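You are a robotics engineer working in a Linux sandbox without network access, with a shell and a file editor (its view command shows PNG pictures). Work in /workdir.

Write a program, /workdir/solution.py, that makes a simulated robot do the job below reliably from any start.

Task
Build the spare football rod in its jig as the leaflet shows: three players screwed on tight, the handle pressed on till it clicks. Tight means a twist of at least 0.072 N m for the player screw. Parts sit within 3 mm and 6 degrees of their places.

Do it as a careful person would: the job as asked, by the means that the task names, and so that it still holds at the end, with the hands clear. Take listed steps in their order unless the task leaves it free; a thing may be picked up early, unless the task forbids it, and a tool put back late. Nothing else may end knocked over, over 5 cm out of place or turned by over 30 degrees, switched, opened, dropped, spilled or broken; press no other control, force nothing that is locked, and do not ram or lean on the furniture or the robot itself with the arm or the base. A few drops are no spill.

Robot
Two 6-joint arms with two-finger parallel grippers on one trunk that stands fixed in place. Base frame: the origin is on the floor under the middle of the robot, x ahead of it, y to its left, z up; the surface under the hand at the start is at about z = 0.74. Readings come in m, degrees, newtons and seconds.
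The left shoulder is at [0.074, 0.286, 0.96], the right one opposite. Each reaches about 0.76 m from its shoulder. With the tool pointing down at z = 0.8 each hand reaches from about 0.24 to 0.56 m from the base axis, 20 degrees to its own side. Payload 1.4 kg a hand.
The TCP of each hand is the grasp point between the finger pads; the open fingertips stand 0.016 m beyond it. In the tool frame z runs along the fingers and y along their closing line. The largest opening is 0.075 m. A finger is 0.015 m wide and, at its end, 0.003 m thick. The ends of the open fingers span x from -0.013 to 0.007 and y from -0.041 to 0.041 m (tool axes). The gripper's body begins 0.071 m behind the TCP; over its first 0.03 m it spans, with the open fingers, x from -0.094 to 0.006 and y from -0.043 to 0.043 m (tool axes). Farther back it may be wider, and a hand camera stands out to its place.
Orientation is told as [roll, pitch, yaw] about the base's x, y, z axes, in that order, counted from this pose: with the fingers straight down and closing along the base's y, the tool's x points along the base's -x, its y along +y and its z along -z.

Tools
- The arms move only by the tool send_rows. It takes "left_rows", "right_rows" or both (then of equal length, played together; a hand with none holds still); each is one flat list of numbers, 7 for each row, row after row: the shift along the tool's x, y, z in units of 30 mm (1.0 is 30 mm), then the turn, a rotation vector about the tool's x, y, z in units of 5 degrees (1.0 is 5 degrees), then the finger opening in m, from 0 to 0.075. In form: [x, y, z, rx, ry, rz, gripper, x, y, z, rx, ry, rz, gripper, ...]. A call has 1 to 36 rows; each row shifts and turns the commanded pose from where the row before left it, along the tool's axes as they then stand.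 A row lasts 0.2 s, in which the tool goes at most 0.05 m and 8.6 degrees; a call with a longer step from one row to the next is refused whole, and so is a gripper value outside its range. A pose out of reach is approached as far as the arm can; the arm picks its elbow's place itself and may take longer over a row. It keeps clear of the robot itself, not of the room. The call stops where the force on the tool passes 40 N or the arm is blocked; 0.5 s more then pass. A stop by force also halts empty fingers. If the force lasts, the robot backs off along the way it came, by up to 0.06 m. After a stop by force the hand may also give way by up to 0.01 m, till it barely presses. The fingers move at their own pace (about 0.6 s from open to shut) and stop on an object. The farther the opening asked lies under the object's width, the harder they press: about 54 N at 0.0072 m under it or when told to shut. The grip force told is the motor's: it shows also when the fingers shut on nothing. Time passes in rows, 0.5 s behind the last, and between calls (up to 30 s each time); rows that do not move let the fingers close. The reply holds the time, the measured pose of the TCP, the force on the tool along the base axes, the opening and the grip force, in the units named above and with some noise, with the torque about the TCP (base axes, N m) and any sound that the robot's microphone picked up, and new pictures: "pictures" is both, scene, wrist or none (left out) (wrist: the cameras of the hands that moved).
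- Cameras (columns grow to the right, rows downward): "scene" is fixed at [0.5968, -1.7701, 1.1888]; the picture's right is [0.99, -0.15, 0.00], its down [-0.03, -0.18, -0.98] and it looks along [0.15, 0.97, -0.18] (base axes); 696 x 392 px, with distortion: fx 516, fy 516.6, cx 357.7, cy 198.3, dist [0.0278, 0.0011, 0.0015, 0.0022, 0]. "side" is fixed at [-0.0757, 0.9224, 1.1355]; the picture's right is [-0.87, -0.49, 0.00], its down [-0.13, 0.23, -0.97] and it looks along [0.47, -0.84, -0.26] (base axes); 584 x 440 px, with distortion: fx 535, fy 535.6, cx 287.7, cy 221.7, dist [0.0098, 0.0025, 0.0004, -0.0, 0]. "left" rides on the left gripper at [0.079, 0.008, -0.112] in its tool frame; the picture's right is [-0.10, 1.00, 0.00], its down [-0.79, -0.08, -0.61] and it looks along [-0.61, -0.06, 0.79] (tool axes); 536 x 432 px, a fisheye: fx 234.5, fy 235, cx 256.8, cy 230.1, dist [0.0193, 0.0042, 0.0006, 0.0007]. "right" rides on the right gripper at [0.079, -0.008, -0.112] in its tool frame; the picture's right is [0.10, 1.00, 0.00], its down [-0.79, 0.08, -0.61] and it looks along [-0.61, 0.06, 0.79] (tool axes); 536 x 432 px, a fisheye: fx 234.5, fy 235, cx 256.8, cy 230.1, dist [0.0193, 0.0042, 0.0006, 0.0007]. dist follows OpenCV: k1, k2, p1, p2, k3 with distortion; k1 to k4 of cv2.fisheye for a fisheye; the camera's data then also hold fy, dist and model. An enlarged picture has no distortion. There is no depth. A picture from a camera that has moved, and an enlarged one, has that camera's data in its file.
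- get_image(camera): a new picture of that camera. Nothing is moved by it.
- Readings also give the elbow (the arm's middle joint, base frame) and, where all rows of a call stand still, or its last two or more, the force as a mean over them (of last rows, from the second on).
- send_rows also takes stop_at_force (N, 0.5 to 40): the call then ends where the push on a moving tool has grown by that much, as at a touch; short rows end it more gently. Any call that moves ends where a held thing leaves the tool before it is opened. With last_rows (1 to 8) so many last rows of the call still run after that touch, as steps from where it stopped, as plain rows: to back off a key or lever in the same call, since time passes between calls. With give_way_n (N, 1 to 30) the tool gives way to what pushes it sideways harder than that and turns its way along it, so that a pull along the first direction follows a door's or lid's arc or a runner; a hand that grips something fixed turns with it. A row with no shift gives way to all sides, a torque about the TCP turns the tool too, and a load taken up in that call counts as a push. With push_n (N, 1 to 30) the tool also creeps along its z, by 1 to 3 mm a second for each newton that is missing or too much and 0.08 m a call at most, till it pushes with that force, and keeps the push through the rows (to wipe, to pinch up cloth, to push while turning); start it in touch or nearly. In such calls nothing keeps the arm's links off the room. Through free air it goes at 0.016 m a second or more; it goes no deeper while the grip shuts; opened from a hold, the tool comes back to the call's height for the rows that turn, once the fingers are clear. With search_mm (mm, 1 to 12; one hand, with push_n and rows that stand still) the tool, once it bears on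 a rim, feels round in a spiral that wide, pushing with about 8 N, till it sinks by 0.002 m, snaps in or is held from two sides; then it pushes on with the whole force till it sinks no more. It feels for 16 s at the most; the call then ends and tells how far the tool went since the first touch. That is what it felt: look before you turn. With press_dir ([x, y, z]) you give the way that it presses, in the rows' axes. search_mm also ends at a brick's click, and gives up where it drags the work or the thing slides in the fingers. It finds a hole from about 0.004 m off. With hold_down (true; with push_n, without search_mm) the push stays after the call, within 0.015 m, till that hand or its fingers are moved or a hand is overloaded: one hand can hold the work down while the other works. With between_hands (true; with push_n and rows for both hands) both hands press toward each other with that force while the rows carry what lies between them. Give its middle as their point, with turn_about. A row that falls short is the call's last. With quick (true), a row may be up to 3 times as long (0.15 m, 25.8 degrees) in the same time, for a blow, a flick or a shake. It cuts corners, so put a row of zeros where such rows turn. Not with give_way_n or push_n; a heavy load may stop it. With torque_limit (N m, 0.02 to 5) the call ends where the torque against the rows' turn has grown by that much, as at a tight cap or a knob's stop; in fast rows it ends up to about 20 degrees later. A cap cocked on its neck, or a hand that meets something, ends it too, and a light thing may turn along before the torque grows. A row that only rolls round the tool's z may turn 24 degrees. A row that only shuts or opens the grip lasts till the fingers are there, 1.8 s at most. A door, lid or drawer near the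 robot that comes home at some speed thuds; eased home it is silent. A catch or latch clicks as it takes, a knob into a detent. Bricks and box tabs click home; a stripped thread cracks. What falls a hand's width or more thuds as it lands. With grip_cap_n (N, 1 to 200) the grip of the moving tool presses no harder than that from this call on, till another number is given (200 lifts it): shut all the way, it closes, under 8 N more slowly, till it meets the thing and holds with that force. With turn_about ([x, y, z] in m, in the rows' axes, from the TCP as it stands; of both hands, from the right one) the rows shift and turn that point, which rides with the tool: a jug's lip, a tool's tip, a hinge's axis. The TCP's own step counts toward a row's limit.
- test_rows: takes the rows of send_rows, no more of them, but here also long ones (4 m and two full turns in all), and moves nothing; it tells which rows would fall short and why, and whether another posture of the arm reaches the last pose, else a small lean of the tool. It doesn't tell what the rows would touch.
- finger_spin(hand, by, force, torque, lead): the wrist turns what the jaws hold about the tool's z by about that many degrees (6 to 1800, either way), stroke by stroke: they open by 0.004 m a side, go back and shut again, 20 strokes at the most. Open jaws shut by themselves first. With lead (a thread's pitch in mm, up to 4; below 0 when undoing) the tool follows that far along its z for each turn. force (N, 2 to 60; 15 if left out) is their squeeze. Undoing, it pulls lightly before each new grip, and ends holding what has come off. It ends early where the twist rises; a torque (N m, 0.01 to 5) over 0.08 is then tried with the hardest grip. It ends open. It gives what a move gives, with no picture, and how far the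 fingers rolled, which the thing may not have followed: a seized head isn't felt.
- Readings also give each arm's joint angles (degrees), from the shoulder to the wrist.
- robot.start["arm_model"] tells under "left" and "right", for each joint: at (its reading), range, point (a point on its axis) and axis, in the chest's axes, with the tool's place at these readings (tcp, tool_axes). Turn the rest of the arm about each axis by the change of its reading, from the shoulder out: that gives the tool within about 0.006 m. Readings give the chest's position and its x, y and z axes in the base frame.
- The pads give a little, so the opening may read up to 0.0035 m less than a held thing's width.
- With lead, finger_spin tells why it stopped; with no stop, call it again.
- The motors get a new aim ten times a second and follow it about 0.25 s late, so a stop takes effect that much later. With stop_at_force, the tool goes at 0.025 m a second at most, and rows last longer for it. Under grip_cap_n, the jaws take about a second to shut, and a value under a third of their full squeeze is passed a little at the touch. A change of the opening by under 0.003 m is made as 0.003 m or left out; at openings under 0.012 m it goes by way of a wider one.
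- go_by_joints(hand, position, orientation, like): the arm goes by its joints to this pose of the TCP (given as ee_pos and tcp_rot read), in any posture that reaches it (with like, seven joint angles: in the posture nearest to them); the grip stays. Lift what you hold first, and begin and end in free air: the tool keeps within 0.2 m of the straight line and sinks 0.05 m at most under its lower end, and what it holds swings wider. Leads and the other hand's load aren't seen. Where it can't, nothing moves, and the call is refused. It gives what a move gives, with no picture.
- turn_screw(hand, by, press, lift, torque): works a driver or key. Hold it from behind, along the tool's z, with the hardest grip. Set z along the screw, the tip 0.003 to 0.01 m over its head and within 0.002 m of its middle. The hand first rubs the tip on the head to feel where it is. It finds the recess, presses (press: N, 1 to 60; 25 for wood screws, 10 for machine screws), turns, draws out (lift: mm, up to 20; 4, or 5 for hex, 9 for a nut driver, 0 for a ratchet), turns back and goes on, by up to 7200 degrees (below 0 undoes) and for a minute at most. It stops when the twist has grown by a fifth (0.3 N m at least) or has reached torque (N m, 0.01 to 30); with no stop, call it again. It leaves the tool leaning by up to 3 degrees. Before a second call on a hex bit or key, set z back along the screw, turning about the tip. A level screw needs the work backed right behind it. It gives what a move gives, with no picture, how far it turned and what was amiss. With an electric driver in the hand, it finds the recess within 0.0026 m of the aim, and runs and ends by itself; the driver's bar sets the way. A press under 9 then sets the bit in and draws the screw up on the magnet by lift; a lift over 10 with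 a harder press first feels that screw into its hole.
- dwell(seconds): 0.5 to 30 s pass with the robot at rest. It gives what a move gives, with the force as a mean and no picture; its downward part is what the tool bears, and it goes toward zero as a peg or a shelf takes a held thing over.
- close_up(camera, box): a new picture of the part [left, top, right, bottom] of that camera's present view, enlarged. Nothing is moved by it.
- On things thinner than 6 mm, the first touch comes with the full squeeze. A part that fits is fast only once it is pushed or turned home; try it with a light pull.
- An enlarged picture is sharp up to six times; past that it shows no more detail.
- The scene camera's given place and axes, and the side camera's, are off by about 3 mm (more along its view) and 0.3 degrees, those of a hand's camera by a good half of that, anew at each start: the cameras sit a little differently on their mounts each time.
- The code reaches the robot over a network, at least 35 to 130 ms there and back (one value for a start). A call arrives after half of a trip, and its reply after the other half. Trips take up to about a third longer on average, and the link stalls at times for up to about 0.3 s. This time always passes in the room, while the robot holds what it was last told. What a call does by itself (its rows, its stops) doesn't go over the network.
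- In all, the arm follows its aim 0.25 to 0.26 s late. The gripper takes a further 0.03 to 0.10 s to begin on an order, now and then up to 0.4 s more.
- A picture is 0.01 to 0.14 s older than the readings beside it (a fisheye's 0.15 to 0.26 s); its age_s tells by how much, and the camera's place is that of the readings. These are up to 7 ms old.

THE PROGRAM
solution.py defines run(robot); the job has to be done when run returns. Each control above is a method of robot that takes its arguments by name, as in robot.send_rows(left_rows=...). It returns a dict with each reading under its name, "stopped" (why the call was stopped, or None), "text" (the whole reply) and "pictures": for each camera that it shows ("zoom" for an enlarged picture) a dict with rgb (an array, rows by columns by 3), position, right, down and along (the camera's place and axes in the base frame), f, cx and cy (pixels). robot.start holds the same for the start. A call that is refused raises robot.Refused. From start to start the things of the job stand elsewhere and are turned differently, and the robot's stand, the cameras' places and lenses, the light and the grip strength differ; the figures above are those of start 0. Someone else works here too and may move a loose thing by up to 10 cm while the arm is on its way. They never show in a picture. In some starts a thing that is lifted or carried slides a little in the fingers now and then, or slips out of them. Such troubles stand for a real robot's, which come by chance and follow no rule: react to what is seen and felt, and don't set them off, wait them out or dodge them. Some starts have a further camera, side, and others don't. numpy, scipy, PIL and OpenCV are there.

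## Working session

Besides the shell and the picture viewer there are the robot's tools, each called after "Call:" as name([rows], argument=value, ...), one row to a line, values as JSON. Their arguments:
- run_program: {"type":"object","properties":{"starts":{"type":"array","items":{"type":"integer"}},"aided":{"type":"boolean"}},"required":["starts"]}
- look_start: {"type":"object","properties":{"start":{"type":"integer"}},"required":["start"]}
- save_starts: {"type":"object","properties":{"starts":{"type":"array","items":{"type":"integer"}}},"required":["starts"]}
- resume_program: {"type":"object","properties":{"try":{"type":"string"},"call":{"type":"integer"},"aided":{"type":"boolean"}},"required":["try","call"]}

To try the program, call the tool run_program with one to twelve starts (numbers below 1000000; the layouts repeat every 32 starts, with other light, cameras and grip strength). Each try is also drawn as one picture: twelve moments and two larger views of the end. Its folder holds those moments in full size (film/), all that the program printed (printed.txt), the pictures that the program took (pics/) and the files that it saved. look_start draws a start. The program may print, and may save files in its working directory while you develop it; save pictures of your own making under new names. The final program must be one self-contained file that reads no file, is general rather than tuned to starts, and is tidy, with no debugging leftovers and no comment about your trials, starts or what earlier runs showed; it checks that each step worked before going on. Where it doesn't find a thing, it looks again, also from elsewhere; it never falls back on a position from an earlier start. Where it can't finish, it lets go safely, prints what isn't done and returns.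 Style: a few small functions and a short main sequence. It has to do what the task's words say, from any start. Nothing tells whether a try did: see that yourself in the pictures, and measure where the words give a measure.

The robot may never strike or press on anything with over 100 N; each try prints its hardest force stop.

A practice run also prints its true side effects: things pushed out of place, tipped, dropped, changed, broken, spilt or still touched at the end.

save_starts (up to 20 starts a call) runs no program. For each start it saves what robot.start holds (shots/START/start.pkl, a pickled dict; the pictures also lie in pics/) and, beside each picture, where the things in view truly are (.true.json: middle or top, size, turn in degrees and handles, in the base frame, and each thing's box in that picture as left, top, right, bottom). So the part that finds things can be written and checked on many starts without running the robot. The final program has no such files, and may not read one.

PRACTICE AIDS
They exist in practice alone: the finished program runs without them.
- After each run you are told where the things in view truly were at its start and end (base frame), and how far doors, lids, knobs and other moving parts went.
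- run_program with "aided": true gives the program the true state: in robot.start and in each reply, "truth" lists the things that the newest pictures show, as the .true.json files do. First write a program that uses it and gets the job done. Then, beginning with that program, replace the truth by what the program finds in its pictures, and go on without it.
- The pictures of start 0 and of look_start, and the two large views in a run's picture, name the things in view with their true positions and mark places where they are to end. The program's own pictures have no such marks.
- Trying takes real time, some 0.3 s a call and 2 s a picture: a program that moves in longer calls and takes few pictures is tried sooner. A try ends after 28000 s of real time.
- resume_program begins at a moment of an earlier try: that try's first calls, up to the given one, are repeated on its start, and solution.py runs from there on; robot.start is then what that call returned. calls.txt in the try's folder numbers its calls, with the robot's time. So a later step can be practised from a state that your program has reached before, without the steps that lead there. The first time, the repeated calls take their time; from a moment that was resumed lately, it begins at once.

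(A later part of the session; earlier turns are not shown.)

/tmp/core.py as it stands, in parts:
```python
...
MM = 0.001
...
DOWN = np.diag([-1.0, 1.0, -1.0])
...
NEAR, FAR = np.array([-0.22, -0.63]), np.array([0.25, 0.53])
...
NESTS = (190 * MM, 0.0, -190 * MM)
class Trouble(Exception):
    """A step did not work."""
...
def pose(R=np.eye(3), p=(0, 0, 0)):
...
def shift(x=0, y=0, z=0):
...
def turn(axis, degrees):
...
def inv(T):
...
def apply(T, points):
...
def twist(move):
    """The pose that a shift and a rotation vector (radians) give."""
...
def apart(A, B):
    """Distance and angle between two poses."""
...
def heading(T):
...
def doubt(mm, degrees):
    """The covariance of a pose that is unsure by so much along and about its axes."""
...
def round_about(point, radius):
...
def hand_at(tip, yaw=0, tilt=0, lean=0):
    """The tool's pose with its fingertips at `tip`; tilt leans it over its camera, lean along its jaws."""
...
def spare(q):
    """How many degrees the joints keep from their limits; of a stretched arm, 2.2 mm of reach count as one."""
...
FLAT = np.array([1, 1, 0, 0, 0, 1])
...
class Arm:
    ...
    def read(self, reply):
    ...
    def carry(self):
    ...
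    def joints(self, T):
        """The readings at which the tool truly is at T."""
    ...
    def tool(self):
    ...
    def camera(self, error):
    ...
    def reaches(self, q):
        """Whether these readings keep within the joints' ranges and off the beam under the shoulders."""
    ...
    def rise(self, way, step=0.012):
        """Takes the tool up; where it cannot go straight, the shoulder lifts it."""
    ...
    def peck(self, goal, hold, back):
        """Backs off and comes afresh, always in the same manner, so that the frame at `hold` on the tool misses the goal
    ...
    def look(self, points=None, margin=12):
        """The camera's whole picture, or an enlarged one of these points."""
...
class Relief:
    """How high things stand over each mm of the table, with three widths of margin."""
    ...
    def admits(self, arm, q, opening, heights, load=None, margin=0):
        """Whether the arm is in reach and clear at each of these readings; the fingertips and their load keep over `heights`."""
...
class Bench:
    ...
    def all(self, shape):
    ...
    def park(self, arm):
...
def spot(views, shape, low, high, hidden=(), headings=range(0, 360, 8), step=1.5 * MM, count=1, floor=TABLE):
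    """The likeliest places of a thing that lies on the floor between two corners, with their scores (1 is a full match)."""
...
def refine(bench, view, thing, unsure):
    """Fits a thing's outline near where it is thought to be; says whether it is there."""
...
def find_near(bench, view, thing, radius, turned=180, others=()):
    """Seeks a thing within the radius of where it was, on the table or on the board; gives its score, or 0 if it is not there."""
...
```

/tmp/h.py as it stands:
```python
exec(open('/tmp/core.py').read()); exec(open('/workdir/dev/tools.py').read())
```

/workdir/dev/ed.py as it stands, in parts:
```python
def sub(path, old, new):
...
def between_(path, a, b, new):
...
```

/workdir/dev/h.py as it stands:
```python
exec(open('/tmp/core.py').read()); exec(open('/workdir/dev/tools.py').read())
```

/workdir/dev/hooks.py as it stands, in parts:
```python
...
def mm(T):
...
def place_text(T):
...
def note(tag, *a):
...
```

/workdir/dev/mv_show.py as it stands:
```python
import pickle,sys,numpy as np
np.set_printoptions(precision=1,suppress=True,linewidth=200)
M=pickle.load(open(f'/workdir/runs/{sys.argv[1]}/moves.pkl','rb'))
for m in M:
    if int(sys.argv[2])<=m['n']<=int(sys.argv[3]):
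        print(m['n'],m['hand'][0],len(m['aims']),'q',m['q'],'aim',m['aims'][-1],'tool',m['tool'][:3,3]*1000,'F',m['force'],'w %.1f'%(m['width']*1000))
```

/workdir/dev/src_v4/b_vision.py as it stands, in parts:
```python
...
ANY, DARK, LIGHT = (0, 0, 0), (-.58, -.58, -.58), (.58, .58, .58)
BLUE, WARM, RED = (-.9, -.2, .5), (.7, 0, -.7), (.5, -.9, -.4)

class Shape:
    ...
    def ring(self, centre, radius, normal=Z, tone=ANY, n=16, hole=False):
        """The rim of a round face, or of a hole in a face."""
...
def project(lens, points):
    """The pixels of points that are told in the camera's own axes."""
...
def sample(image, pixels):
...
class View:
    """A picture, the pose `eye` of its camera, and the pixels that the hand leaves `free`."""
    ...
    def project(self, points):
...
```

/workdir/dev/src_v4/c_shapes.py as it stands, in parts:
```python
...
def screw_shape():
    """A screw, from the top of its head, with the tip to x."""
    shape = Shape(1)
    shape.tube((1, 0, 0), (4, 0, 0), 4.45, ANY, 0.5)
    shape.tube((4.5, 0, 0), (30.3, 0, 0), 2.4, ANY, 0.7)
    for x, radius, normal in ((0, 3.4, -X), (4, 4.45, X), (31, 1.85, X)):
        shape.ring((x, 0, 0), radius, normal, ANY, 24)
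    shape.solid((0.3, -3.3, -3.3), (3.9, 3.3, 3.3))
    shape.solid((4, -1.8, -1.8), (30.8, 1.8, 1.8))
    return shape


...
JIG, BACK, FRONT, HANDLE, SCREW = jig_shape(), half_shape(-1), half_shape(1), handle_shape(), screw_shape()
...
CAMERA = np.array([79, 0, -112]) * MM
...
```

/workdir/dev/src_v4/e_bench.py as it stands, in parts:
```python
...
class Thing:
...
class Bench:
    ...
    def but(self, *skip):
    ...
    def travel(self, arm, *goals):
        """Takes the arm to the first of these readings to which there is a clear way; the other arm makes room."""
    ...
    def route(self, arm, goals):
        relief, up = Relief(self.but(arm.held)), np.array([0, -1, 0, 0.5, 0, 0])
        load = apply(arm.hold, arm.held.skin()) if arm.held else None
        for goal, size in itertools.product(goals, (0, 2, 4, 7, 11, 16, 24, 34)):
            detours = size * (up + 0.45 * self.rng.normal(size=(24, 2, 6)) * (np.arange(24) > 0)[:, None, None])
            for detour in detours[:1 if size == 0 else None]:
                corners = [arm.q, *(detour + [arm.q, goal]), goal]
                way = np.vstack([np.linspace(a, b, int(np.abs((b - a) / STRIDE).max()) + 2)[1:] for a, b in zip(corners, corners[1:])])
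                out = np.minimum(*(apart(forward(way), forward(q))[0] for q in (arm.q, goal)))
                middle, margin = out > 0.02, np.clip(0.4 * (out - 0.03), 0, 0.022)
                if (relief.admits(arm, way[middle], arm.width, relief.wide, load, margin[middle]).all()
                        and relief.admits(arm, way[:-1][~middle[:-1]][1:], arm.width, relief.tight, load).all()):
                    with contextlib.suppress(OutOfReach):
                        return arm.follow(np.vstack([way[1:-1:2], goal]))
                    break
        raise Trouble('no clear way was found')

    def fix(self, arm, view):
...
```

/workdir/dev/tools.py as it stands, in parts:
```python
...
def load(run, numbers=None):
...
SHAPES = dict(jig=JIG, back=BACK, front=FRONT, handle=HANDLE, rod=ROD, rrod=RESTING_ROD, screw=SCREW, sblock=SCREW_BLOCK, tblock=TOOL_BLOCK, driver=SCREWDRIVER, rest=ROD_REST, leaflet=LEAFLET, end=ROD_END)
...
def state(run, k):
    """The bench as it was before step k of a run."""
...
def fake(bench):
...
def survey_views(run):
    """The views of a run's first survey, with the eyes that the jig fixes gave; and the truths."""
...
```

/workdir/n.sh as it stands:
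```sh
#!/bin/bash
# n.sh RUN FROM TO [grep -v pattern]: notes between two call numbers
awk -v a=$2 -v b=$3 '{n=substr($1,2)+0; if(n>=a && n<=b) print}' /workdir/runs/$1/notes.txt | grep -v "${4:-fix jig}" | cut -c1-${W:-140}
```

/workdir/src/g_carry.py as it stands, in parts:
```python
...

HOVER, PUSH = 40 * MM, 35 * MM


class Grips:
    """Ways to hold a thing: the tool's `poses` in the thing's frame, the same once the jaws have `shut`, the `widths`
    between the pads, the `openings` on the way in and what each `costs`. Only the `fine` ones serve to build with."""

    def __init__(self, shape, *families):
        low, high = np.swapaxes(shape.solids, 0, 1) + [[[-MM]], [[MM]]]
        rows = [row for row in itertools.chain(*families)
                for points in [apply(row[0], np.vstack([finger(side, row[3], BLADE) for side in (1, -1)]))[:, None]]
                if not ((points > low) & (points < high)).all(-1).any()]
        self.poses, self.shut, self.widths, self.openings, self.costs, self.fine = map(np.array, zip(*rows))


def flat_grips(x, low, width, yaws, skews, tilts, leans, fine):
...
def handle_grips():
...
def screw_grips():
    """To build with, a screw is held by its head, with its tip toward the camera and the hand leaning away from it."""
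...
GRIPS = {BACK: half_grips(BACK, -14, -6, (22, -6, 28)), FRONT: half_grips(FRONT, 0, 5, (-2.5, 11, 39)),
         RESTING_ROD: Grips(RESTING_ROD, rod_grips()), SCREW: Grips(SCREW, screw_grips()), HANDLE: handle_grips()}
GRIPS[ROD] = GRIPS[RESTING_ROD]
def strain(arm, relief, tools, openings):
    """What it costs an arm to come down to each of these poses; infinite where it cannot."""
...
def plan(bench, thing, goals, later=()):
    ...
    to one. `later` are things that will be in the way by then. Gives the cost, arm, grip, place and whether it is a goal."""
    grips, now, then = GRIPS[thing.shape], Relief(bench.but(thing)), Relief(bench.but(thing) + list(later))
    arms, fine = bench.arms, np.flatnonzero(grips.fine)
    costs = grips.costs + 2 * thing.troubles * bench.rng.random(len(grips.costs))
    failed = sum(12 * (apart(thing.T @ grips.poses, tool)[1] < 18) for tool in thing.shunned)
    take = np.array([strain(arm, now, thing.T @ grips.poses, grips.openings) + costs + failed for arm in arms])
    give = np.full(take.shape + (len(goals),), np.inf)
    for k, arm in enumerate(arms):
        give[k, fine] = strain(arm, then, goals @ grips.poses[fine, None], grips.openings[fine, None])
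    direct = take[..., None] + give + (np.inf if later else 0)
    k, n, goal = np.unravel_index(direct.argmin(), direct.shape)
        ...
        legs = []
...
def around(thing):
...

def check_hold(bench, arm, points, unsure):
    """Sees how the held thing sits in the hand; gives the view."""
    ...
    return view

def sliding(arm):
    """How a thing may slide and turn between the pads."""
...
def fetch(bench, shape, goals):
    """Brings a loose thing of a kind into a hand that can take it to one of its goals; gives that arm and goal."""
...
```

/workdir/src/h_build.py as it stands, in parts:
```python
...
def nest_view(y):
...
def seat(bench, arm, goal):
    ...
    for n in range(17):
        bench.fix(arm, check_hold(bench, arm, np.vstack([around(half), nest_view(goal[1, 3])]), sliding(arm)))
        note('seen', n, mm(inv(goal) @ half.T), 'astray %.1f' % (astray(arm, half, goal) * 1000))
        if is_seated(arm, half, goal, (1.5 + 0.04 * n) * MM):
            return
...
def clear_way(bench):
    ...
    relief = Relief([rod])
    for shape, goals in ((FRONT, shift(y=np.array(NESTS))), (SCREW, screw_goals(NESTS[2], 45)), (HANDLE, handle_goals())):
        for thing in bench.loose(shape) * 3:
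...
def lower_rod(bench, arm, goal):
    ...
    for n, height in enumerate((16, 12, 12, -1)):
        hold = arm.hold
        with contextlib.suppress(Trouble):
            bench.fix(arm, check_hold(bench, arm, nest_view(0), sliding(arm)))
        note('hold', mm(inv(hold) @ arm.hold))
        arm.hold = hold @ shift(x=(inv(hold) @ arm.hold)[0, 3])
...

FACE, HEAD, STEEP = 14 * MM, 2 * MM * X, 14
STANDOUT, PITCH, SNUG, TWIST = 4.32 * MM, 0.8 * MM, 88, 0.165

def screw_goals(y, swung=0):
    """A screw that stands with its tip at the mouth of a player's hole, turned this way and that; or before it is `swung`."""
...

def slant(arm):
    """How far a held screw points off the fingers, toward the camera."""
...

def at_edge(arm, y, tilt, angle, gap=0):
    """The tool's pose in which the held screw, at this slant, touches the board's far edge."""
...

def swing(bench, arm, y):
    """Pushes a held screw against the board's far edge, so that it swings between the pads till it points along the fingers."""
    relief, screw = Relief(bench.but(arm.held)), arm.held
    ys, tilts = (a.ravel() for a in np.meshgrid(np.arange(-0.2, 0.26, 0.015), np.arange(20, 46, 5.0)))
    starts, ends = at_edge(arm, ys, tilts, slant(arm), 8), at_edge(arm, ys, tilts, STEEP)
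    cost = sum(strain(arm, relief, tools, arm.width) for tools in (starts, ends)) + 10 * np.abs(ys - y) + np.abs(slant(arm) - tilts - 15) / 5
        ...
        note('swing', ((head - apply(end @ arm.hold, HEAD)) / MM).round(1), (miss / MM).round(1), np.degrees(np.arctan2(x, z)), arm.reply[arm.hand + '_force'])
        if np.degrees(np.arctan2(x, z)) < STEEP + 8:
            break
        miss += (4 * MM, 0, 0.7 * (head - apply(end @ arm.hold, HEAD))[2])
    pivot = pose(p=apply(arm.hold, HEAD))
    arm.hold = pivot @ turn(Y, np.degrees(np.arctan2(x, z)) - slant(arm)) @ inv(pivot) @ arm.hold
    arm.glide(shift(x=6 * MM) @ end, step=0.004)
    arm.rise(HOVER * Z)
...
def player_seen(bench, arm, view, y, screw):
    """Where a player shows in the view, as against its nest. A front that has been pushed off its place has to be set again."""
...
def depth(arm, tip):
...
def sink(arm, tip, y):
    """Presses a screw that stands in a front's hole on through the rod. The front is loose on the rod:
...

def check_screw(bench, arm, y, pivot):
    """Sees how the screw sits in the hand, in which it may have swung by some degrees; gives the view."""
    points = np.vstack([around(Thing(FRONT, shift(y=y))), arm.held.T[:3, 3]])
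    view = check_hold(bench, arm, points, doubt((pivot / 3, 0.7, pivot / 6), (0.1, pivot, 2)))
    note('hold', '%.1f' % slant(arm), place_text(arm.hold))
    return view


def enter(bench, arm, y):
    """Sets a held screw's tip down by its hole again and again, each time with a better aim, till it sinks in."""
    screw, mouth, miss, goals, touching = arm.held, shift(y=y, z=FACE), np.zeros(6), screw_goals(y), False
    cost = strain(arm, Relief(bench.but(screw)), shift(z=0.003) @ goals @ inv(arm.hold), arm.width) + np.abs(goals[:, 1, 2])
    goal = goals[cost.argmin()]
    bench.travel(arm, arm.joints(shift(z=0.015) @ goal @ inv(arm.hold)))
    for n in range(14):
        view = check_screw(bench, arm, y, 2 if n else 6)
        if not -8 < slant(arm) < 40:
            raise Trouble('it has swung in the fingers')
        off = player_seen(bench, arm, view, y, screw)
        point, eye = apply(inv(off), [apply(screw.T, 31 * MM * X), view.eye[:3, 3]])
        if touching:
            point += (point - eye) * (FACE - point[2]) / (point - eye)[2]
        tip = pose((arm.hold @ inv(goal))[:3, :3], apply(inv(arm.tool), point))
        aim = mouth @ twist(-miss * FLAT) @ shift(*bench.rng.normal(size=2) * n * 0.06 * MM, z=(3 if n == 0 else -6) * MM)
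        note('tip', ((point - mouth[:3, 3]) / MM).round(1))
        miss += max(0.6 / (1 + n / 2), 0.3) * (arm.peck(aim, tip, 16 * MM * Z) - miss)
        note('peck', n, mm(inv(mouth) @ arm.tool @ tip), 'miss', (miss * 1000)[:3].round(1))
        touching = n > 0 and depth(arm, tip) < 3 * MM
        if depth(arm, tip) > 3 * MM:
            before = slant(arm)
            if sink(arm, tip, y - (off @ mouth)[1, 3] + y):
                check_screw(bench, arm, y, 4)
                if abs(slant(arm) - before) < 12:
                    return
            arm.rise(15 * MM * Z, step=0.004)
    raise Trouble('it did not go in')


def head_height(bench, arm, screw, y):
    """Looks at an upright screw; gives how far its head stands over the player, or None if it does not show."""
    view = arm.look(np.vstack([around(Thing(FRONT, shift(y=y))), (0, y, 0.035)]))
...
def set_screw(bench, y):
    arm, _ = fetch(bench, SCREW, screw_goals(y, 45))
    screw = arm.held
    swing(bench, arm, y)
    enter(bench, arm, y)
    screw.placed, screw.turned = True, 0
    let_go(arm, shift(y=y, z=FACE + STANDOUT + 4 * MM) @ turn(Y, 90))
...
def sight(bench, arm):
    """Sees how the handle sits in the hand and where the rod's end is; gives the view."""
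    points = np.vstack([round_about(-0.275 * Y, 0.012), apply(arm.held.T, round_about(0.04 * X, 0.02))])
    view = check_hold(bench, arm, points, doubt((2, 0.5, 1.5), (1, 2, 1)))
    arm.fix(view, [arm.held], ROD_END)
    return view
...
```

```bash
cd /workdir && cat > dev/t_route.py <<'EOF'
exec(open('/workdir/dev/h.py').read())
b = state('038_start2', 2)
for a in b.arms:
    print(a.hand, a.parked, a.q.round(1), (a.tool[:3, 3] * 1000).round(), spare(a.q), a.reaches(a.q))
fake(b)
relief = Relief(b.things)
for a in b.arms:
    print([relief.admits(a, a.q[None], a.width, h) for h in (relief.wide, relief.tight)])
    for k in range(5):
        q = a.q
        try:
            b.park(a); a.q = q
        except Trouble as e: print(a.hand, e)
for t in b.things: print([n for n, s in SHAPES.items() if s is t.shape], (t.T[:3, 3] * 1000).round())
EOF
python3 dev/t_route.py; python3 dev/mv_show.py 038_start2 90 104; W=150 ./n.sh 038_start5 196 250 "fix jig"
```

```text
left True [ 55.2  -0.1 104.8  75.    0.1   1. ] [-297.  336.  196.] 9.950105261774908 True
right False [ 13.6  61.9  52.1  75.6 -10.5 -33. ] [  -9. -395.   31.] 9.36882154608162 True
[array([ True]), array([ True])]
  move left 2 [ 55.   0. 105.  75.   0.   0.]
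  move left 2 [ 55.   0. 105.  75.   0.   0.]
  move left 2 [ 55.   0. 105.  75.   0.   0.]
  move left 2 [ 55.   0. 105.  75.   0.   0.]
  move left 2 [ 55.   0. 105.  75.   0.   0.]
[array([ True]), array([ True])]
  move right 46 [-55.   0. 105.  75.   0.   0.]
  move right 38 [-55.   0. 105.  75.   0.   0.]
  move right 38 [-55.   0. 105.  75.   0.   0.]
  move right 38 [-55.   0. 105.  75.   0.   0.]
  move right 39 [-55.   0. 105.  75.   0.   0.]
['jig'] [0. 0. 0.]
['back'] [-166.   28.  -30.]
['back'] [-145.  218.  -30.]
['back'] [-164.  365.  -30.]
['front'] [-130. -186.  -44.]
['front'] [-122.  -66.  -44.]
['front'] [-132. -500.  -44.]
['handle'] [  21. -302.  -28.]
['driver'] [-68. 388. -29.]
['rrod'] [146.  87. -22.]
['leaflet'] [223.   1. -44.]
['tblock'] [  54. -482.   25.]
['sblock'] [ -62. -332.  -24.]
['screw'] [-165. -297.  -39.]
['screw'] [ -32. -421.  -39.]
['screw'] [  70. -366.  -39.]
91 r 11 q [28.  50.  74.9 67.2 -1.6 -0.2] aim [28.3 51.1 75.  67.2 -1.7 -0.7] tool [-109.7 -279.6   31.6] F [0.3, -0.2, 1.0] w 75.0
94 r 9 q [ 13.6  61.9  52.1  75.6 -10.5 -33. ] aim [ 13.3  62.4  52.3  75.8 -10.8 -33.6] tool [  -9.4 -394.8   31.2] F [-2.3, -1.0, -0.5] w 75.0
96 r 3 q [ 13.6  62.   52.1  75.6 -10.5 -33. ] aim [ 13.3  62.4  52.3  75.8 -10.8 -33.6] tool [  -9.3 -394.9   31.1] F [-3.6, -0.4, 0.2] w 75.0
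98 r 7 q [ 13.7  60.1  47.2  82.7 -10.5 -33. ] aim [ 13.5  59.3  46.1  83.3 -10.8 -33.3] tool [ -11.  -395.3   68.5] F [-1.0, 0.6, -0.6] w 75.0
102 r 38 q [-55.1  -0.  105.1  75.2   0.    0.2] aim [-55.4   0.8 105.5  74.7   0.4   0.6] tool [-297.3 -616.5  196.3] F [-1.6, 0.2, -0.4] w 75.0
104 l 18 q [35.7 50.6 68.3 72.7  2.  -0.7] aim [35.5 51.6 67.8 72.6  2.3 -0.9] tool [-128.4  378.    55.4] F [-4.9, -2.4, -0.3] w 75.0
[196] v55 near screw 0.73 (3.0 -259.5 -39.2 | 0.0 4.3 176.0) moved [0.5 0.  0.  0.  0.  0. ]
[196] v55 refine sblock 1.00 (-59.9 -330.3 -23.7 | -0.0 -0.0 0.1) moved [-0.2 -0.3 -0.  -0.1  0.  -0. ]
[196] PLAN 12.7 right screw (3.0 -259.5 -39.2 | 0.0 4.3 176.0) grip (14.5 1.8 13.4 | 4.8 -24.9 -92.0) 0.047 to (-197.5 -213.0 -39.2 | 0.0 4.3 60.0) Fa
[204] v56 near screw 0.82 (1.9 -255.4 -39.2 | 0.0 4.3 -172.0) moved [ 1.4 -4.   0.1 -0.9 -0.  12. ]
[206] v57 near screw 0.73 (1.9 -252.9 -39.2 | 0.0 4.3 -164.0) moved [-0.4 -2.5 -0.  -0.6  0.   8. ]
[206] TROUBLE making way for the rod it has moved
[209] STEP 105 making way for the rod clock 302.1 319.8
[211] v58 near screw 0.84 (3.0 -259.0 -39.2 | 0.0 4.4 -180.0) moved [  0.6   6.2   0.    1.2   0.  -16. ]
[211] v58 refine sblock 1.00 (-59.1 -329.9 -23.7 | -0.0 -0.0 0.1) moved [ 0.8  0.4  0.   0.  -0.   0. ]
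[211] PLAN 14.6 right screw (3.0 -259.0 -39.2 | 0.0 4.4 -180.0) grip (14.5 3.0 13.2 | 5.0 -29.9 -92.5) 0.047 to (-197.5 -213.0 -39.2 | 0.0 4.3 60.0) F
[215] v59 near screw 0.77 (1.9 -253.9 -39.2 | 0.0 4.3 -172.0) moved [ 1.1 -5.1  0.1 -0.6 -0.   8. ]
[218] v60 near screw 0.68 (1.4 -250.9 -39.2 | 0.0 4.3 -164.0) moved [ 0.  -3.1  0.  -0.6  0.   8. ]
[218] TROUBLE making way for the rod it has moved
[221] STEP 205 making way for the rod clock 302.1 333.6
[223] v61 near screw 0.82 (3.0 -259.0 -39.2 | 0.0 4.4 -180.0) moved [  0.7   8.3   0.1   1.2   0.  -16. ]
[223] v61 refine sblock 1.00 (-59.1 -330.0 -23.7 | -0.0 -0.0 0.1) moved [-0. -0. -0.  0. -0. -0.]
[223] PLAN 14.6 right screw (3.0 -259.0 -39.2 | 0.0 4.4 -180.0) grip (14.5 1.8 13.4 | 4.8 -24.9 -92.0) 0.047 to (-197.5 -213.0 -39.2 | 0.0 4.3 60.0) F
[227] v62 near screw 0.78 (1.9 -253.9 -39.2 | 0.0 4.3 -172.0) moved [ 1.1 -5.1  0.1 -0.6 -0.   8. ]
[230] v63 near screw 0.72 (1.4 -252.4 -39.2 | 0.0 4.3 -164.0) moved [ 0.2 -1.6  0.  -0.6  0.   8. ]
[230] TROUBLE making way for the rod it has moved
[233] STEP 305 making way for the rod clock 302.1 347.3
[236] v64 near screw 0.82 (3.5 -259.0 -39.2 | 0.0 4.4 -180.0) moved [ -0.2   7.   -0.    1.2   0.  -16. ]
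[236] v64 refine sblock 1.00 (-59.0 -330.0 -23.7 | -0.0 -0.0 0.1) moved [ 0.1 -0.1  0.  -0.   0.  -0. ]
[236] PLAN 13.8 right screw (3.5 -259.0 -39.2 | 0.0 4.4 -180.0) grip (14.5 1.8 13.4 | 4.8 -24.9 -92.0) 0.047 to (-197.5 -213.0 -39.2 | 0.0 4.3 60.0) F
[240] v65 near screw 0.80 (1.9 -253.4 -39.2 | 0.0 4.3 -172.0) moved [ 1.6 -5.6  0.1 -0.6 -0.   8. ]
[243] v66 near screw 0.72 (1.9 -252.9 -39.2 | 0.0 4.3 -164.0) moved [-0.1 -0.5 -0.  -0.6  0.   8. ]
[243] TROUBLE making way for the rod it has moved
[246] STEP 405 making way for the rod clock 302.1 361.0
[249] v67 near screw 0.80 (3.5 -259.0 -39.2 | 0.0 4.4 -180.0) moved [  0.2   6.3   0.    1.2   0.  -16. ]
[249] v67 refine sblock 1.00 (-59.0 -330.0 -23.7 | -0.0 -0.0 0.1) moved [ 0.1  0.   0.  -0.   0.   0. ]
[249] PLAN 16.1 right screw (3.5 -259.0 -39.2 | 0.0 4.4 -180.0) grip (14.6 4.2 12.9 | 5.3 -34.9 -93.0) 0.047 to (-178.0 -357.5 -39.2 | 0.0 4.4 30.0) F
```

```bash
cd /workdir && cp -r src dev/src_v5 && python3 - <<'EOF'
exec(open('/workdir/dev/ed.py').read())
sub('src/b_vision.py', "BLUE, WARM, RED = (-.9, -.2, .5), (.7, 0, -.7), (.5, -.9, -.4)", "BLUE, WARM, RED, STEEL = (-.9, -.2, .5), (.7, 0, -.7), (.5, -.9, -.4), (.9, .1, -.45)")
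sub('src/c_shapes.py', """    for x, radius, normal in ((0, 3.4, -X), (4, 4.45, X), (31, 1.85, X)):
        shape.ring((x, 0, 0), radius, normal, ANY, 24)
""", """    for x, radius, normal, tone in ((0, 3.4, -X, ANY), (4, 4.45, X, ANY), (31, 1.85, X, STEEL)):
        shape.ring((x, 0, 0), radius, normal, tone, 24)
""")
sub('src/e_bench.py', "for goal, size in itertools.product(goals, (0, 2, 4, 7, 11, 16, 24, 34)):", "for _, goal, size in itertools.product(range(3), goals, (0, 2, 4, 7, 11, 16, 24, 34)):")
g = 'src/g_carry.py'
sub(g, """between the pads, the `openings` on the way in and what each `costs`. Only the `fine` ones serve to build with.\"\"\"

    def __init__(self, shape, *families):""", """between the pads, the `openings` on the way in and what each `costs`. Only the `fine` ones serve to build with;
    by then the tool sits on the thing as `used` tells.\"\"\"

    def __init__(self, shape, *families, used=None):""")
sub(g, """self.costs, self.fine = map(np.array, zip(*rows))
""", """self.costs, self.fine = map(np.array, zip(*rows))
        self.used = self.poses if used is None else np.broadcast_to(used, self.poses.shape)
""")
sub(g, "HOVER, PUSH = 40 * MM, 35 * MM\n", "HOVER, PUSH = 40 * MM, 35 * MM\nALONG_SCREW = turn(Y, -90) @ pose(DOWN) @ shift(x=4 * MM, z=-10 * MM)\n")
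sub(g, "SCREW: Grips(SCREW, screw_grips()), HANDLE: handle_grips()}", "SCREW: Grips(SCREW, screw_grips(), used=ALONG_SCREW), HANDLE: handle_grips()}")
sub(g, "goals @ grips.poses[fine, None]", "goals @ grips.used[fine, None]")
between_(g, "def check_hold(", "def sliding(", '''def check_hold(bench, arm, view, unsure):
    """Sees how the held thing sits in the hand."""
    if not any(refine(bench, view, arm.held, unsure * size ** 2) for size in (1, 4)):
        raise Trouble('it does not sit right in the hand')
    arm.hold = inv(arm.tool) @ arm.held.T


''')
h = 'src/h_build.py'
sub(h, """        bench.fix(arm, check_hold(bench, arm, np.vstack([around(half), nest_view(goal[1, 3])]), sliding(arm)))
""", """        view = arm.look(np.vstack([around(half), nest_view(goal[1, 3])]))
        check_hold(bench, arm, view, sliding(arm))
        bench.fix(arm, view)
""")
sub(h, "(1.5 + 0.04 * n) * MM", "(1.5 + 0.1 * n) * MM")
sub(h, """        hold = arm.hold
        with contextlib.suppress(Trouble):
            bench.fix(arm, check_hold(bench, arm, nest_view(0), sliding(arm)))
""", """        hold, view = arm.hold, arm.look(nest_view(0))
        with contextlib.suppress(Trouble):
            check_hold(bench, arm, view, sliding(arm))
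            bench.fix(arm, view)
""")
sub(h, "(SCREW, screw_goals(NESTS[2], 45))", "(SCREW, screw_goals(NESTS[2], 30))")
between_(h, "def screw_goals(", "def slant(", '''def screw_goals(y, lean):
    """A screw that stands over a player's hole, turned this way and that, with its tip leaning away from the hand's camera."""
    return shift(y=y, z=FACE + 31 * MM) @ turn(Z, np.arange(120, 241, 15.0)) @ turn(Y, 90 + lean)


def least_tilt(bench, arm, y):
    """How far a hand has to lean to reach over a player's hole."""
    relief = Relief(bench.but(arm.held))
    return next((tilt for tilt in range(6, 40, 2) if strain(arm, relief, screw_goals(y, tilt) @ ALONG_SCREW, 8 * MM).min() < 3), 40)


''')
sub(h, "FACE, HEAD, STEEP = 14 * MM, 2 * MM * X, 14", "FACE, HEAD = 14 * MM, 2 * MM * X")
sub(h, "def at_edge(", '''def swung(arm, angle):
    """The hold on a screw that has swung round its head by this much more."""
    pivot = pose(p=apply(arm.hold, HEAD))
    return pivot @ turn(Y, angle) @ inv(pivot) @ arm.hold


def at_edge(''')
sub(h, "def swing(bench, arm, y):", "def swing(bench, arm, y, steep):")
sub(h, "so that it swings between the pads till it points along the fingers.", "so that it swings between the pads till its slant is nearly `steep`.")
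sub(h, "at_edge(arm, ys, tilts, STEEP)", "at_edge(arm, ys, tilts, steep)")
sub(h, "< STEEP + 8:", "< steep + 8:")
sub(h, """    pivot = pose(p=apply(arm.hold, HEAD))
    arm.hold = pivot @ turn(Y, np.degrees(np.arctan2(x, z)) - slant(arm)) @ inv(pivot) @ arm.hold
""", """    arm.hold = swung(arm, np.degrees(np.arctan2(x, z)) - slant(arm))
""")
between_(h, "def check_screw(", "def head_height(", '''def check_screw(bench, arm, y, pivot):
    """Sees how the screw sits in the hand, in which it may have swung by some degrees; gives the view."""
    view = arm.look(np.vstack([around(Thing(FRONT, shift(y=y))), arm.held.T[:3, 3]]))
    check_hold(bench, arm, View(view.lens, view.eye), doubt((pivot / 3, 0.7, pivot / 6), (0.1, pivot, 2)))
    note('hold', '%.1f' % slant(arm), place_text(arm.hold))
    return view


def find_tip(arm, view):
    """Learns how far the held screw has swung from where its steel ends, over the player's blue."""
    holds = swung(arm, np.arange(-20, 20.1, 0.25))
    line = apply(holds, np.outer(np.arange(25.25, 37, 0.5), MM * X)) + 1.85 * MM * np.cross(Y, holds[:, None, :3, 0])
    steel = sample(cv2.GaussianBlur(view.rgb, (0, 0), 1.5), view.project(apply(arm.tool, line))) @ STEEL
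    step = steel[:, :12].mean(1) - steel[:, 12:].mean(1)
    note('scan', step.argmax() / 4 - 20, step.max().round())
    if step.max() > 25:
        arm.hold = holds[step.argmax()]
        arm.carry()


def over_hole(bench, arm, y, least):
    """Brings a held screw to where its tip shows on a player's hole, 15 mm over it; gives its turn, as an index to the goals."""
    goals = screw_goals(y, max(least - slant(arm), 0))
    tools = goals @ inv(arm.hold)
    k = np.argmin(strain(arm, Relief(bench.but(arm.held)), shift(z=0.003) @ tools, arm.width) + np.abs(goals[:, 1, 2]))
    ray = apply(tools[k], CAMERA) - (0, y, FACE)
    bench.travel(arm, arm.joints(pose(p=0.015 * ray / ray[2]) @ tools[k]))
    return k


def enter(bench, arm, y, least):
    """Sets a held screw's tip down by its hole again and again, each time with a better aim, till it sinks in."""
    screw, mouth, miss, touching = arm.held, shift(y=y, z=FACE), np.zeros(6), False
    k = over_hole(bench, arm, y, least)
    for n in range(14):
        view = check_screw(bench, arm, y, 2 if n else 6)
        find_tip(arm, view)
        if not max(least - 15, -8) < slant(arm) < 45:
            raise Trouble('it has swung in the fingers')
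        off = player_seen(bench, arm, view, y, screw)
        point, eye = apply(inv(off), [apply(screw.T, 31 * MM * X), view.eye[:3, 3]])
        if touching:
            point += (point - eye) * (FACE - point[2]) / (point - eye)[2]
        goal = screw_goals(y, max(least - slant(arm), 0))[k]
        tip = pose((arm.hold @ inv(goal))[:3, :3], apply(inv(arm.tool), point))
        aim = mouth @ twist(-miss * FLAT) @ shift(*bench.rng.normal(size=2) * n * 0.06 * MM, z=(3 if n == 0 else -6) * MM)
        note('tip', ((point - mouth[:3, 3]) / MM).round(1))
        miss += max(0.6 / (1 + n / 2), 0.3) * (arm.peck(aim, tip, 16 * MM * Z) - miss)
        note('peck', n, mm(inv(mouth) @ arm.tool @ tip), 'miss', (miss * 1000)[:3].round(1))
        touching = n > 0 and depth(arm, tip) < 3 * MM
        if depth(arm, tip) > 3 * MM:
            before = slant(arm)
            if sink(arm, tip, y - (off @ mouth)[1, 3] + y):
                check_screw(bench, arm, y, 4)
                if abs(slant(arm) - before) < 12:
                    return
            arm.rise(15 * MM * Z, step=0.004)
    raise Trouble('it did not go in')


''')
sub(h, """    arm, _ = fetch(bench, SCREW, screw_goals(y, 45))
    screw = arm.held
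    swing(bench, arm, y)
    enter(bench, arm, y)
""", """    least = {arm: least_tilt(bench, arm, y) for arm in bench.arms}
    arm, _ = fetch(bench, SCREW, screw_goals(y, max(min(least.values()) + 2, 20)))
    screw = arm.held
    note('least', list(least.values()), arm.hand)
    swing(bench, arm, y, max(least[arm], 14))
    enter(bench, arm, y, least[arm])
""")
sub(h, """    points = np.vstack([round_about(-0.275 * Y, 0.012), apply(arm.held.T, round_about(0.04 * X, 0.02))])
    view = check_hold(bench, arm, points, doubt((2, 0.5, 1.5), (1, 2, 1)))
""", """    view = arm.look(np.vstack([round_about(-0.275 * Y, 0.012), apply(arm.held.T, round_about(0.04 * X, 0.02))]))
    check_hold(bench, arm, view, doubt((2, 0.5, 1.5), (1, 2, 1)))
""")
EOF
./build.sh dev/hooks.py && cat > /tmp/t.py <<'EOF'
exec(open('/workdir/dev/h.py').read())
print(inv(ALONG_SCREW).round(3))
print(pose(Rotation.from_euler('xyz', (-180, -90, 0), degrees=True).as_matrix(), (-0.004, 0, 0.01)).round(3))
T = screw_goals(0, 20)[4] @ ALONG_SCREW
print(T.round(3)); print(hand_at((0, 0, FACE + 0.03), 0, 20).round(3))
for run in ('038_start10', '038_start32', '038_start33', '038_start7'):
    b = state(run, 10)
    print(run, [[least_tilt(b, a, y) for a in b.arms] for y in NESTS])
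EOF
python3 /tmp/t.py
```

```text
[[-0.     0.    -1.    -0.004]
 [ 0.     1.     0.    -0.   ]
 [ 1.     0.    -0.     0.01 ]
 [ 0.     0.     0.     1.   ]]
[[ 0.     0.     1.    -0.004]
 [ 0.    -1.     0.     0.   ]
 [ 1.    -0.    -0.     0.01 ]
 [ 0.     0.     0.     1.   ]]
[[ 0.94  -0.     0.342  0.   ]
 [-0.    -1.    -0.    -0.   ]
 [ 0.342  0.    -0.94   0.056]
 [ 0.     0.     0.     1.   ]]
[[-0.94   0.     0.342 -0.005]
 [ 0.     1.     0.     0.   ]
 [-0.342  0.    -0.94   0.059]
 [ 0.     0.     0.     1.   ]]
038_start10 [[12, 40], [10, 40], [40, 6]]
038_start32 [[6, 40], [12, 36], [40, 6]]
038_start33 [[6, 40], [6, 40], [18, 12]]
038_start7 [[6, 40], [6, 40], [22, 16]]
```

```bash
cd /workdir && sed -i 's/ALONG_SCREW = turn(Y, -90) @ pose(DOWN) @ shift/ALONG_SCREW = turn(Y, 90) @ turn(Z, 180) @ shift/' src/g_carry.py && ./build.sh dev/hooks.py && python3 /tmp/t.py && cat > dev/t_screws.py <<'EOF'
exec(open('/workdir/dev/h.py').read())
for s in sys.argv[1:]:
    run = s if '_' in s else '038_start' + s
    views, tr = survey_views(run); b = state(run, 2)
    hidden = [t for t in b.things if t.shape is not SCREW]
    true = [t.T for t in b.all(SCREW)]
    names = [n for n in tr if 'screw' in n and 'block' not in n and 'driver' not in n]
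    pts = [p for n in names for p, yaw in tr[n]]
    out = []
    for score, T in spot(views, SCREW, NEAR, FAR, hidden, step=MM, count=8):
        d = min(np.linalg.norm(apply(T, 15 * MM * X)[:2] - p) for p in pts)
        out.append('%.2f%s' % (score, '*' if d < 0.008 else ' '))
    print(run, len(pts), ' '.join(out), flush=True)
EOF
(python3 dev/t_screws.py 2 5 6 7 8 9 > /tmp/o1.txt &) ; python3 dev/t_screws.py 10 11 32 33 35 36; sleep 5; cat /tmp/o1.txt
```

```text
[[-0.     0.     1.    -0.004]
 [-0.    -1.     0.    -0.   ]
 [ 1.     0.     0.     0.01 ]
 [ 0.     0.     0.     1.   ]]
[[ 0.     0.     1.    -0.004]
 [ 0.    -1.     0.     0.   ]
 [ 1.    -0.    -0.     0.01 ]
 [ 0.     0.     0.     1.   ]]
[[-0.94   0.     0.342 -0.007]
 [-0.     1.    -0.     0.   ]
 [-0.342 -0.    -0.94   0.053]
 [ 0.     0.     0.     1.   ]]
[[-0.94   0.     0.342 -0.005]
 [ 0.     1.     0.     0.   ]
 [-0.342  0.    -0.94   0.059]
 [ 0.     0.     0.     1.   ]]
038_start10 [[6, 40], [16, 36], [38, 14]]
038_start32 [[6, 40], [14, 22], [40, 6]]
038_start33 [[6, 40], [6, 40], [16, 18]]
038_start7 [[6, 40], [6, 40], [20, 18]]
038_start10 3 0.80* 0.75* 0.45* 0.39  0.36  0.34  0.33  0.31 
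038_start11 3 0.79* 0.78* 0.77* 0.33  0.30  0.27  0.27  0.24 
038_start32 3 0.85* 0.76* 0.74* 0.30  0.27  0.23  0.22  0.21 
038_start33 3 0.84* 0.78* 0.62* 0.38  0.24  0.23  0.22  0.21 
038_start35 3 0.78* 0.77* 0.68* 0.34  0.23  0.21  0.20  0.17 
038_start36 3 0.89* 0.85* 0.81* 0.25  0.22  0.21  0.19  0.18 
038_start2 3 0.91* 0.87* 0.75* 0.23  0.22  0.21  0.19  0.18 
038_start5 3 0.84* 0.69* 0.66* 0.44  0.34  0.33  0.28  0.26 
038_start6 3 0.81* 0.75* 0.46* 0.24  0.22  0.21  0.19  0.18 
038_start7 3 0.87* 0.67* 0.66* 0.44  0.35  0.32  0.25  0.25 
038_start8 3 0.88* 0.85* 0.85* 0.35  0.22  0.22  0.21  0.17 
038_start9 3 0.75* 0.70* 0.61* 0.40  0.30  0.28  0.26  0.24 
```

```bash
cd /workdir && cat > dev/t_near.py <<'EOF'
exec(open('/workdir/dev/h.py').read())
for s in sys.argv[1:]:
    run = s if '_' in s else '038_start' + s
    L0 = pickle.load(open(f'/workdir/runs/{run}/log.pkl', 'rb'))
    ST = {k: pickle.loads(v)['n'] for k, v in pickle.load(open(f'/workdir/runs/{run}/states.pkl', 'rb')).items()}
    ks = [k for k, r in enumerate(L0) if any(it[0] == 'near' and it[1] == 'screw' and it[5] > 0.45 for it in r['items']) and r['n'] > ST[2]]
    L = load(run, ks); out = []
    o = next(np.array(t['centre'][:2]) + (.06, .33) for r in L0 for t in r.get('truth') or [] if t['name'] == 'screw block')
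    for k in ks:
        r = L[k]; v = r['view']
        tag, name, eye, T0, T, share = [it for it in r['items'] if it[0] == 'near' and it[1] == 'screw'][-1]
        b = state(run, max((kk for kk in ST if ST[kk] <= r['n']), key=ST.get))
        v.eye = eye; thing = min(b.all(SCREW), key=lambda t: apart(t.T, T0)[0]); thing.T = T0
        score = find_near(b, v, thing, 0.012, 24)
        tr = min((t for t in r['truth'] if 'screw' in t['name'] and 'block' not in t['name'] and 'driver' not in t['name'] and 'centre' in t), key=lambda t: np.linalg.norm(np.array(t['centre'][:2]) - o - apply(T, 15 * MM * X)[:2]), default=None)
        if tr is None: continue
        f = lambda T: (heading(T) - tr['yaw'] + 90) % 180 - 90
        if k == ks[0]: print(tr)
        out.append('v%d %.2f>%.2f %d>%d' % (k, share, score, f(T), f(thing.T)))
    print(run, ' | '.join(out), flush=True)
EOF
(python3 dev/t_near.py 2 5 6 7 8 9 > /tmp/o1.txt &) ; python3 dev/t_near.py 10 11 32 33 35 36; sleep 8; cat /tmp/o1.txt
```

```text
{'name': 'player screw', 'centre': [0.35, -0.177, 0.743], 'size': [0.009, 0.009, 0.031], 'yaw': 140.0, 'tilt': 85, 'foot_top_z': [0.736, 0.75]}
038_start10 v93 0.81>0.82 -72>-72 | v94 0.90>0.96 -72>-72 | v95 0.89>0.96 -72>-72 | v96 0.90>0.92 -73>-73 | v97 0.91>0.98 -73>-69 | v98 0.91>0.97 -73>-69 | v104 0.88>0.90 -71>-71 | v105 0.80>0.82 -75>-75 | v106 0.82>0.87 -67>-75 | v107 0.89>0.92 -71>-71 | v108 0.91>0.96 -71>-71 | v109 0.92>0.97 -71>-71 | v115 0.59>0.65 69>69 | v118 0.88>0.89 72>72 | v119 0.92>0.98 72>72 | v120 0.91>0.98 72>72
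{'name': 'player screw', 'centre': [0.359, -0.017, 0.743], 'size': [0.009, 0.009, 0.031], 'yaw': -109.0, 'tilt': 85, 'foot_top_z': [0.736, 0.75]}
038_start11 v96 0.89>0.91 72>72 | v97 0.87>0.98 72>68 | v98 0.88>0.97 72>68 | v99 0.77>0.79 70>70 | v100 0.84>0.93 70>70 | v101 0.84>0.93 70>70 | v107 0.89>0.89 70>70 | v108 0.88>0.96 70>70 | v109 0.88>0.96 70>70 | v110 0.69>0.70 -73>-73 | v111 0.84>0.92 -73>-73 | v112 0.85>0.92 -69>-69 | v119 0.79>0.82 -69>-69 | v120 0.65>0.72 -69>-69 | v122 0.61>0.00 -67>-23 | v123 0.68>0.78 -71>-67 | v124 0.65>0.75 -63>-71 | v125 0.85>0.88 -72>-72 | v126 0.90>0.98 -72>-72 | v127 0.90>0.98 -72>-72
{'name': 'player screw', 'centre': [0.288, -0.232, 0.743], 'size': [0.009, 0.009, 0.031], 'yaw': -94.0, 'tilt': 85, 'foot_top_z': [0.736, 0.75]}
038_start32 v95 0.84>0.83 -70>-70 | v96 0.89>0.91 -74>-74 | v97 0.88>0.92 -70>-70 | v98 0.89>0.89 -70>-70 | v99 0.92>0.98 -70>-70 | v100 0.91>0.98 -74>-70 | v106 0.78>0.78 -72>-72 | v107 0.91>0.95 -72>-72 | v108 0.91>0.96 -72>-72 | v115 0.84>0.84 -72>-72 | v116 0.91>0.94 -72>-72 | v117 0.90>0.93 -72>-72 | v119 0.89>0.88 70>70 | v120 0.88>0.92 70>70 | v121 0.89>0.93 70>70 | v123 0.81>0.73 69>81 | v124 0.88>0.94 73>73 | v125 0.88>0.93 73>73 | v141 0.93>0.97 -85>-85 | v142 0.92>0.96 -85>-85 | v145 0.86>0.88 -85>-85 | v146 0.93>0.98 -85>-85 | v147 0.70>0.72 -81>-85
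{'name': 'player screw', 'centre': [0.316, -0.123, 0.743], 'size': [0.009, 0.009, 0.031], 'yaw': -150.0, 'tilt': 85, 'foot_top_z': [0.736, 0.75]}
038_start33 v97 0.87>0.89 73>73 | v98 0.91>0.96 69>69 | v99 0.92>0.96 73>73 | v100 0.78>0.78 71>71 | v101 0.91>0.98 71>71 | v102 0.92>0.99 71>71 | v109 0.65>0.69 66>66 | v110 0.56>0.62 70>70 | v111 0.59>0.69 70>70 | v112 0.89>0.91 71>71 | v113 0.85>0.87 71>71 | v114 0.93>0.96 71>71 | v117 0.86>0.00 70>-41 | v118 0.89>0.99 70>70 | v119 0.88>0.99 70>70 | v120 0.73>0.76 72>72 | v121 0.89>0.98 72>72 | v122 0.89>0.99 72>72 | v127 0.92>0.92 82>82 | v128 0.91>0.99 86>86 | v129 0.89>0.97 86>86 | v135 0.82>0.89 74>74 | v138 0.83>0.87 70>70 | v139 0.88>0.96 70>70 | v140 0.91>0.98 70>70
{'name': 'player screw', 'centre': [0.285, -0.12, 0.743], 'size': [0.009, 0.009, 0.031], 'yaw': 143.0, 'tilt': 85, 'foot_top_z': [0.736, 0.75]}
038_start35 v95 0.89>0.91 73>73 | v96 0.89>0.98 69>69 | v97 0.86>0.98 69>69 | v98 0.75>0.76 70>70 | v99 0.91>0.96 70>70 | v100 0.90>0.96 70>70 | v106 0.71>0.72 -73>-73 | v107 0.90>0.93 -69>-69 | v108 0.90>0.94 -69>-69 | v114 0.81>0.81 70>70 | v115 0.91>0.95 70>70 | v116 0.91>0.95 70>70 | v133 0.86>0.00 88>-43 | v136 0.74>0.75 87>87 | v137 0.90>0.96 87>87 | v138 0.86>0.91 87>87
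{'name': 'player screw', 'centre': [0.579, -0.079, 0.743], 'size': [0.009, 0.009, 0.031], 'yaw': 26.0, 'tilt': 85, 'foot_top_z': [0.736, 0.75]}
038_start36 v97 0.88>0.91 -74>-74 | v98 0.83>0.95 -78>-78 | v100 0.90>0.93 -70>-70 | v101 0.91>0.94 -70>-70 | v102 0.92>0.94 -70>-70 | v108 0.87>0.90 -73>-73 | v109 0.80>0.84 -73>-73 | v111 0.86>0.86 -69>-69 | v112 0.92>0.96 -73>-73 | v113 0.92>0.95 -69>-69 | v119 0.79>0.80 69>69 | v120 0.91>0.99 73>73 | v121 0.73>0.73 69>69 | v122 0.93>0.96 77>77 | v123 0.93>0.97 77>77 | v124 0.90>0.91 72>72 | v125 0.94>0.97 72>72 | v126 0.93>0.98 72>72
{'name': 'player screw', 'centre': [0.346, -0.162, 0.743], 'size': [0.009, 0.009, 0.031], 'yaw': -88.0, 'tilt': 85, 'foot_top_z': [0.736, 0.75]}
038_start2 v100 0.91>0.92 72>72 | v101 0.89>0.97 68>68 | v102 0.89>0.97 68>68 | v103 0.79>0.79 72>72 | v104 0.92>0.98 72>72 | v105 0.90>0.98 72>72 | v111 0.86>0.85 72>72 | v112 0.89>0.92 72>72 | v113 0.89>0.93 72>72 | v119 0.76>0.79 -72>-72 | v120 0.89>0.96 -72>-72 | v121 0.87>0.96 -68>-72 | v122 0.87>0.89 -71>-71 | v123 0.90>0.98 -71>-71 | v124 0.90>0.97 -71>-71
{'name': 'player screw', 'centre': [0.482, -0.019, 0.743], 'size': [0.009, 0.009, 0.031], 'yaw': -110.0, 'tilt': 85, 'foot_top_z': [0.736, 0.75]}
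038_start5 v55 0.73>0.76 -74>-74 | v56 0.82>0.92 -62>-62 | v57 0.73>0.84 -54>-62 | v58 0.84>0.86 -70>-70 | v59 0.77>0.87 -62>-62 | v60 0.68>0.77 -54>-54 | v61 0.82>0.85 -70>-70 | v62 0.78>0.90 -62>-62 | v63 0.72>0.83 -54>-62 | v64 0.82>0.85 -70>-70 | v65 0.80>0.91 -62>-62 | v66 0.72>0.83 -54>-62 | v67 0.80>0.83 -70>-70 | v68 0.72>0.81 -58>-54 | v69 0.66>0.73 -58>-50 | v117 0.79>0.00 -90>-62 | v118 0.87>0.94 -90>-90 | v119 0.87>0.94 -90>-90 | v120 0.86>0.87 -85>-89 | v121 0.92>0.98 -89>-89 | v122 0.92>0.99 -89>-89 | v130 0.88>0.88 -72>-72 | v131 0.91>0.98 -72>-72 | v132 0.89>0.97 -72>-72 | v133 0.85>0.85 -73>-73 | v134 0.93>0.97 -73>-73 | v135 0.92>0.98 -73>-73 | v155 0.85>0.85 -72>-72 | v162 0.84>0.84 -72>-72 | v163 0.90>0.97 -72>-72 | v164 0.89>0.98 -72>-72
{'name': 'player screw', 'centre': [0.477, -0.211, 0.743], 'size': [0.009, 0.009, 0.031], 'yaw': 170.0, 'tilt': 85, 'foot_top_z': [0.736, 0.75]}
038_start6 v57 0.81>0.82 -69>-69 | v58 0.91>0.95 -69>-69 | v59 0.92>0.96 -69>-69 | v103 0.67>0.67 -72>-72 | v104 0.81>0.86 -72>-72 | v105 0.84>0.89 -72>-68 | v106 0.80>0.81 -72>-72 | v107 0.92>0.97 -72>-72 | v108 0.92>0.98 -72>-72 | v124 0.88>0.93 69>73 | v125 0.89>0.96 69>73 | v126 0.90>0.96 69>69 | v142 0.86>0.89 72>68 | v143 0.90>0.96 68>68 | v144 0.89>0.97 68>72 | v150 0.88>0.89 70>70 | v151 0.89>0.96 70>70 | v152 0.90>0.96 70>70 | v161 0.74>0.78 -78>-78 | v163 0.52>0.00 -89>-49 | v164 0.86>0.94 87>87 | v166 0.81>0.83 -86>-86 | v167 0.90>0.96 -86>-86 | v168 0.88>0.95 -86>-86
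{'name': 'player screw', 'centre': [0.502, -0.105, 0.743], 'size': [0.009, 0.009, 0.031], 'yaw': 7.0, 'tilt': 85, 'foot_top_z': [0.736, 0.75]}
038_start7 v71 0.83>0.83 69>69 | v72 0.90>0.96 69>69 | v73 0.90>0.97 69>69 | v109 0.81>0.81 -87>-87 | v110 0.90>0.98 -87>-87 | v111 0.87>0.97 89>89 | v112 0.85>0.86 -88>-88 | v113 0.94>0.97 -88>-88 | v114 0.94>0.97 -88>-88 | v120 0.85>0.84 69>69 | v121 0.92>0.98 69>73 | v122 0.91>0.98 69>73 | v123 0.87>0.88 71>71 | v124 0.92>0.96 71>71 | v125 0.93>0.96 71>71 | v132 0.76>0.85 -65>-69 | v134 0.49>0.58 -69>-69 | v135 0.71>0.00 89>49 | v136 0.50>0.58 85>85 | v137 0.62>0.73 81>85 | v138 0.76>0.77 -90>-90
{'name': 'player screw', 'centre': [0.405, -0.368, 0.743], 'size': [0.009, 0.009, 0.031], 'yaw': 166.0, 'tilt': 85, 'foot_top_z': [0.736, 0.75]}
038_start8 v95 0.84>0.84 -73>-73 | v96 0.91>0.96 -69>-69 | v97 0.90>0.97 -69>-69 | v98 0.82>0.83 -71>-71 | v99 0.93>0.97 -71>-71 | v100 0.93>0.98 -71>-71 | v106 0.84>0.84 -69>-69 | v107 0.93>0.95 -69>-69 | v108 0.93>0.95 -69>-69 | v114 0.79>0.81 72>72 | v115 0.89>0.96 72>72 | v116 0.86>0.95 72>72 | v117 0.82>0.83 71>71 | v118 0.93>0.98 71>71 | v119 0.92>0.98 71>71
{'name': 'player screw', 'centre': [0.372, -0.399, 0.743], 'size': [0.009, 0.009, 0.031], 'yaw': -153.0, 'tilt': 85, 'foot_top_z': [0.736, 0.75]}
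038_start9 v123 0.83>0.83 -71>-71 | v124 0.91>0.96 -67>-67 | v125 0.91>0.97 -67>-67 | v126 0.85>0.86 -72>-72 | v127 0.92>0.98 -72>-72 | v128 0.92>0.99 -72>-72 | v135 0.89>0.90 -71>-71 | v136 0.89>0.96 -71>-71 | v137 0.90>0.97 -71>-71 | v143 0.80>0.85 73>73 | v146 0.89>0.92 71>71 | v147 0.89>0.95 71>71 | v148 0.90>0.96 71>71
```

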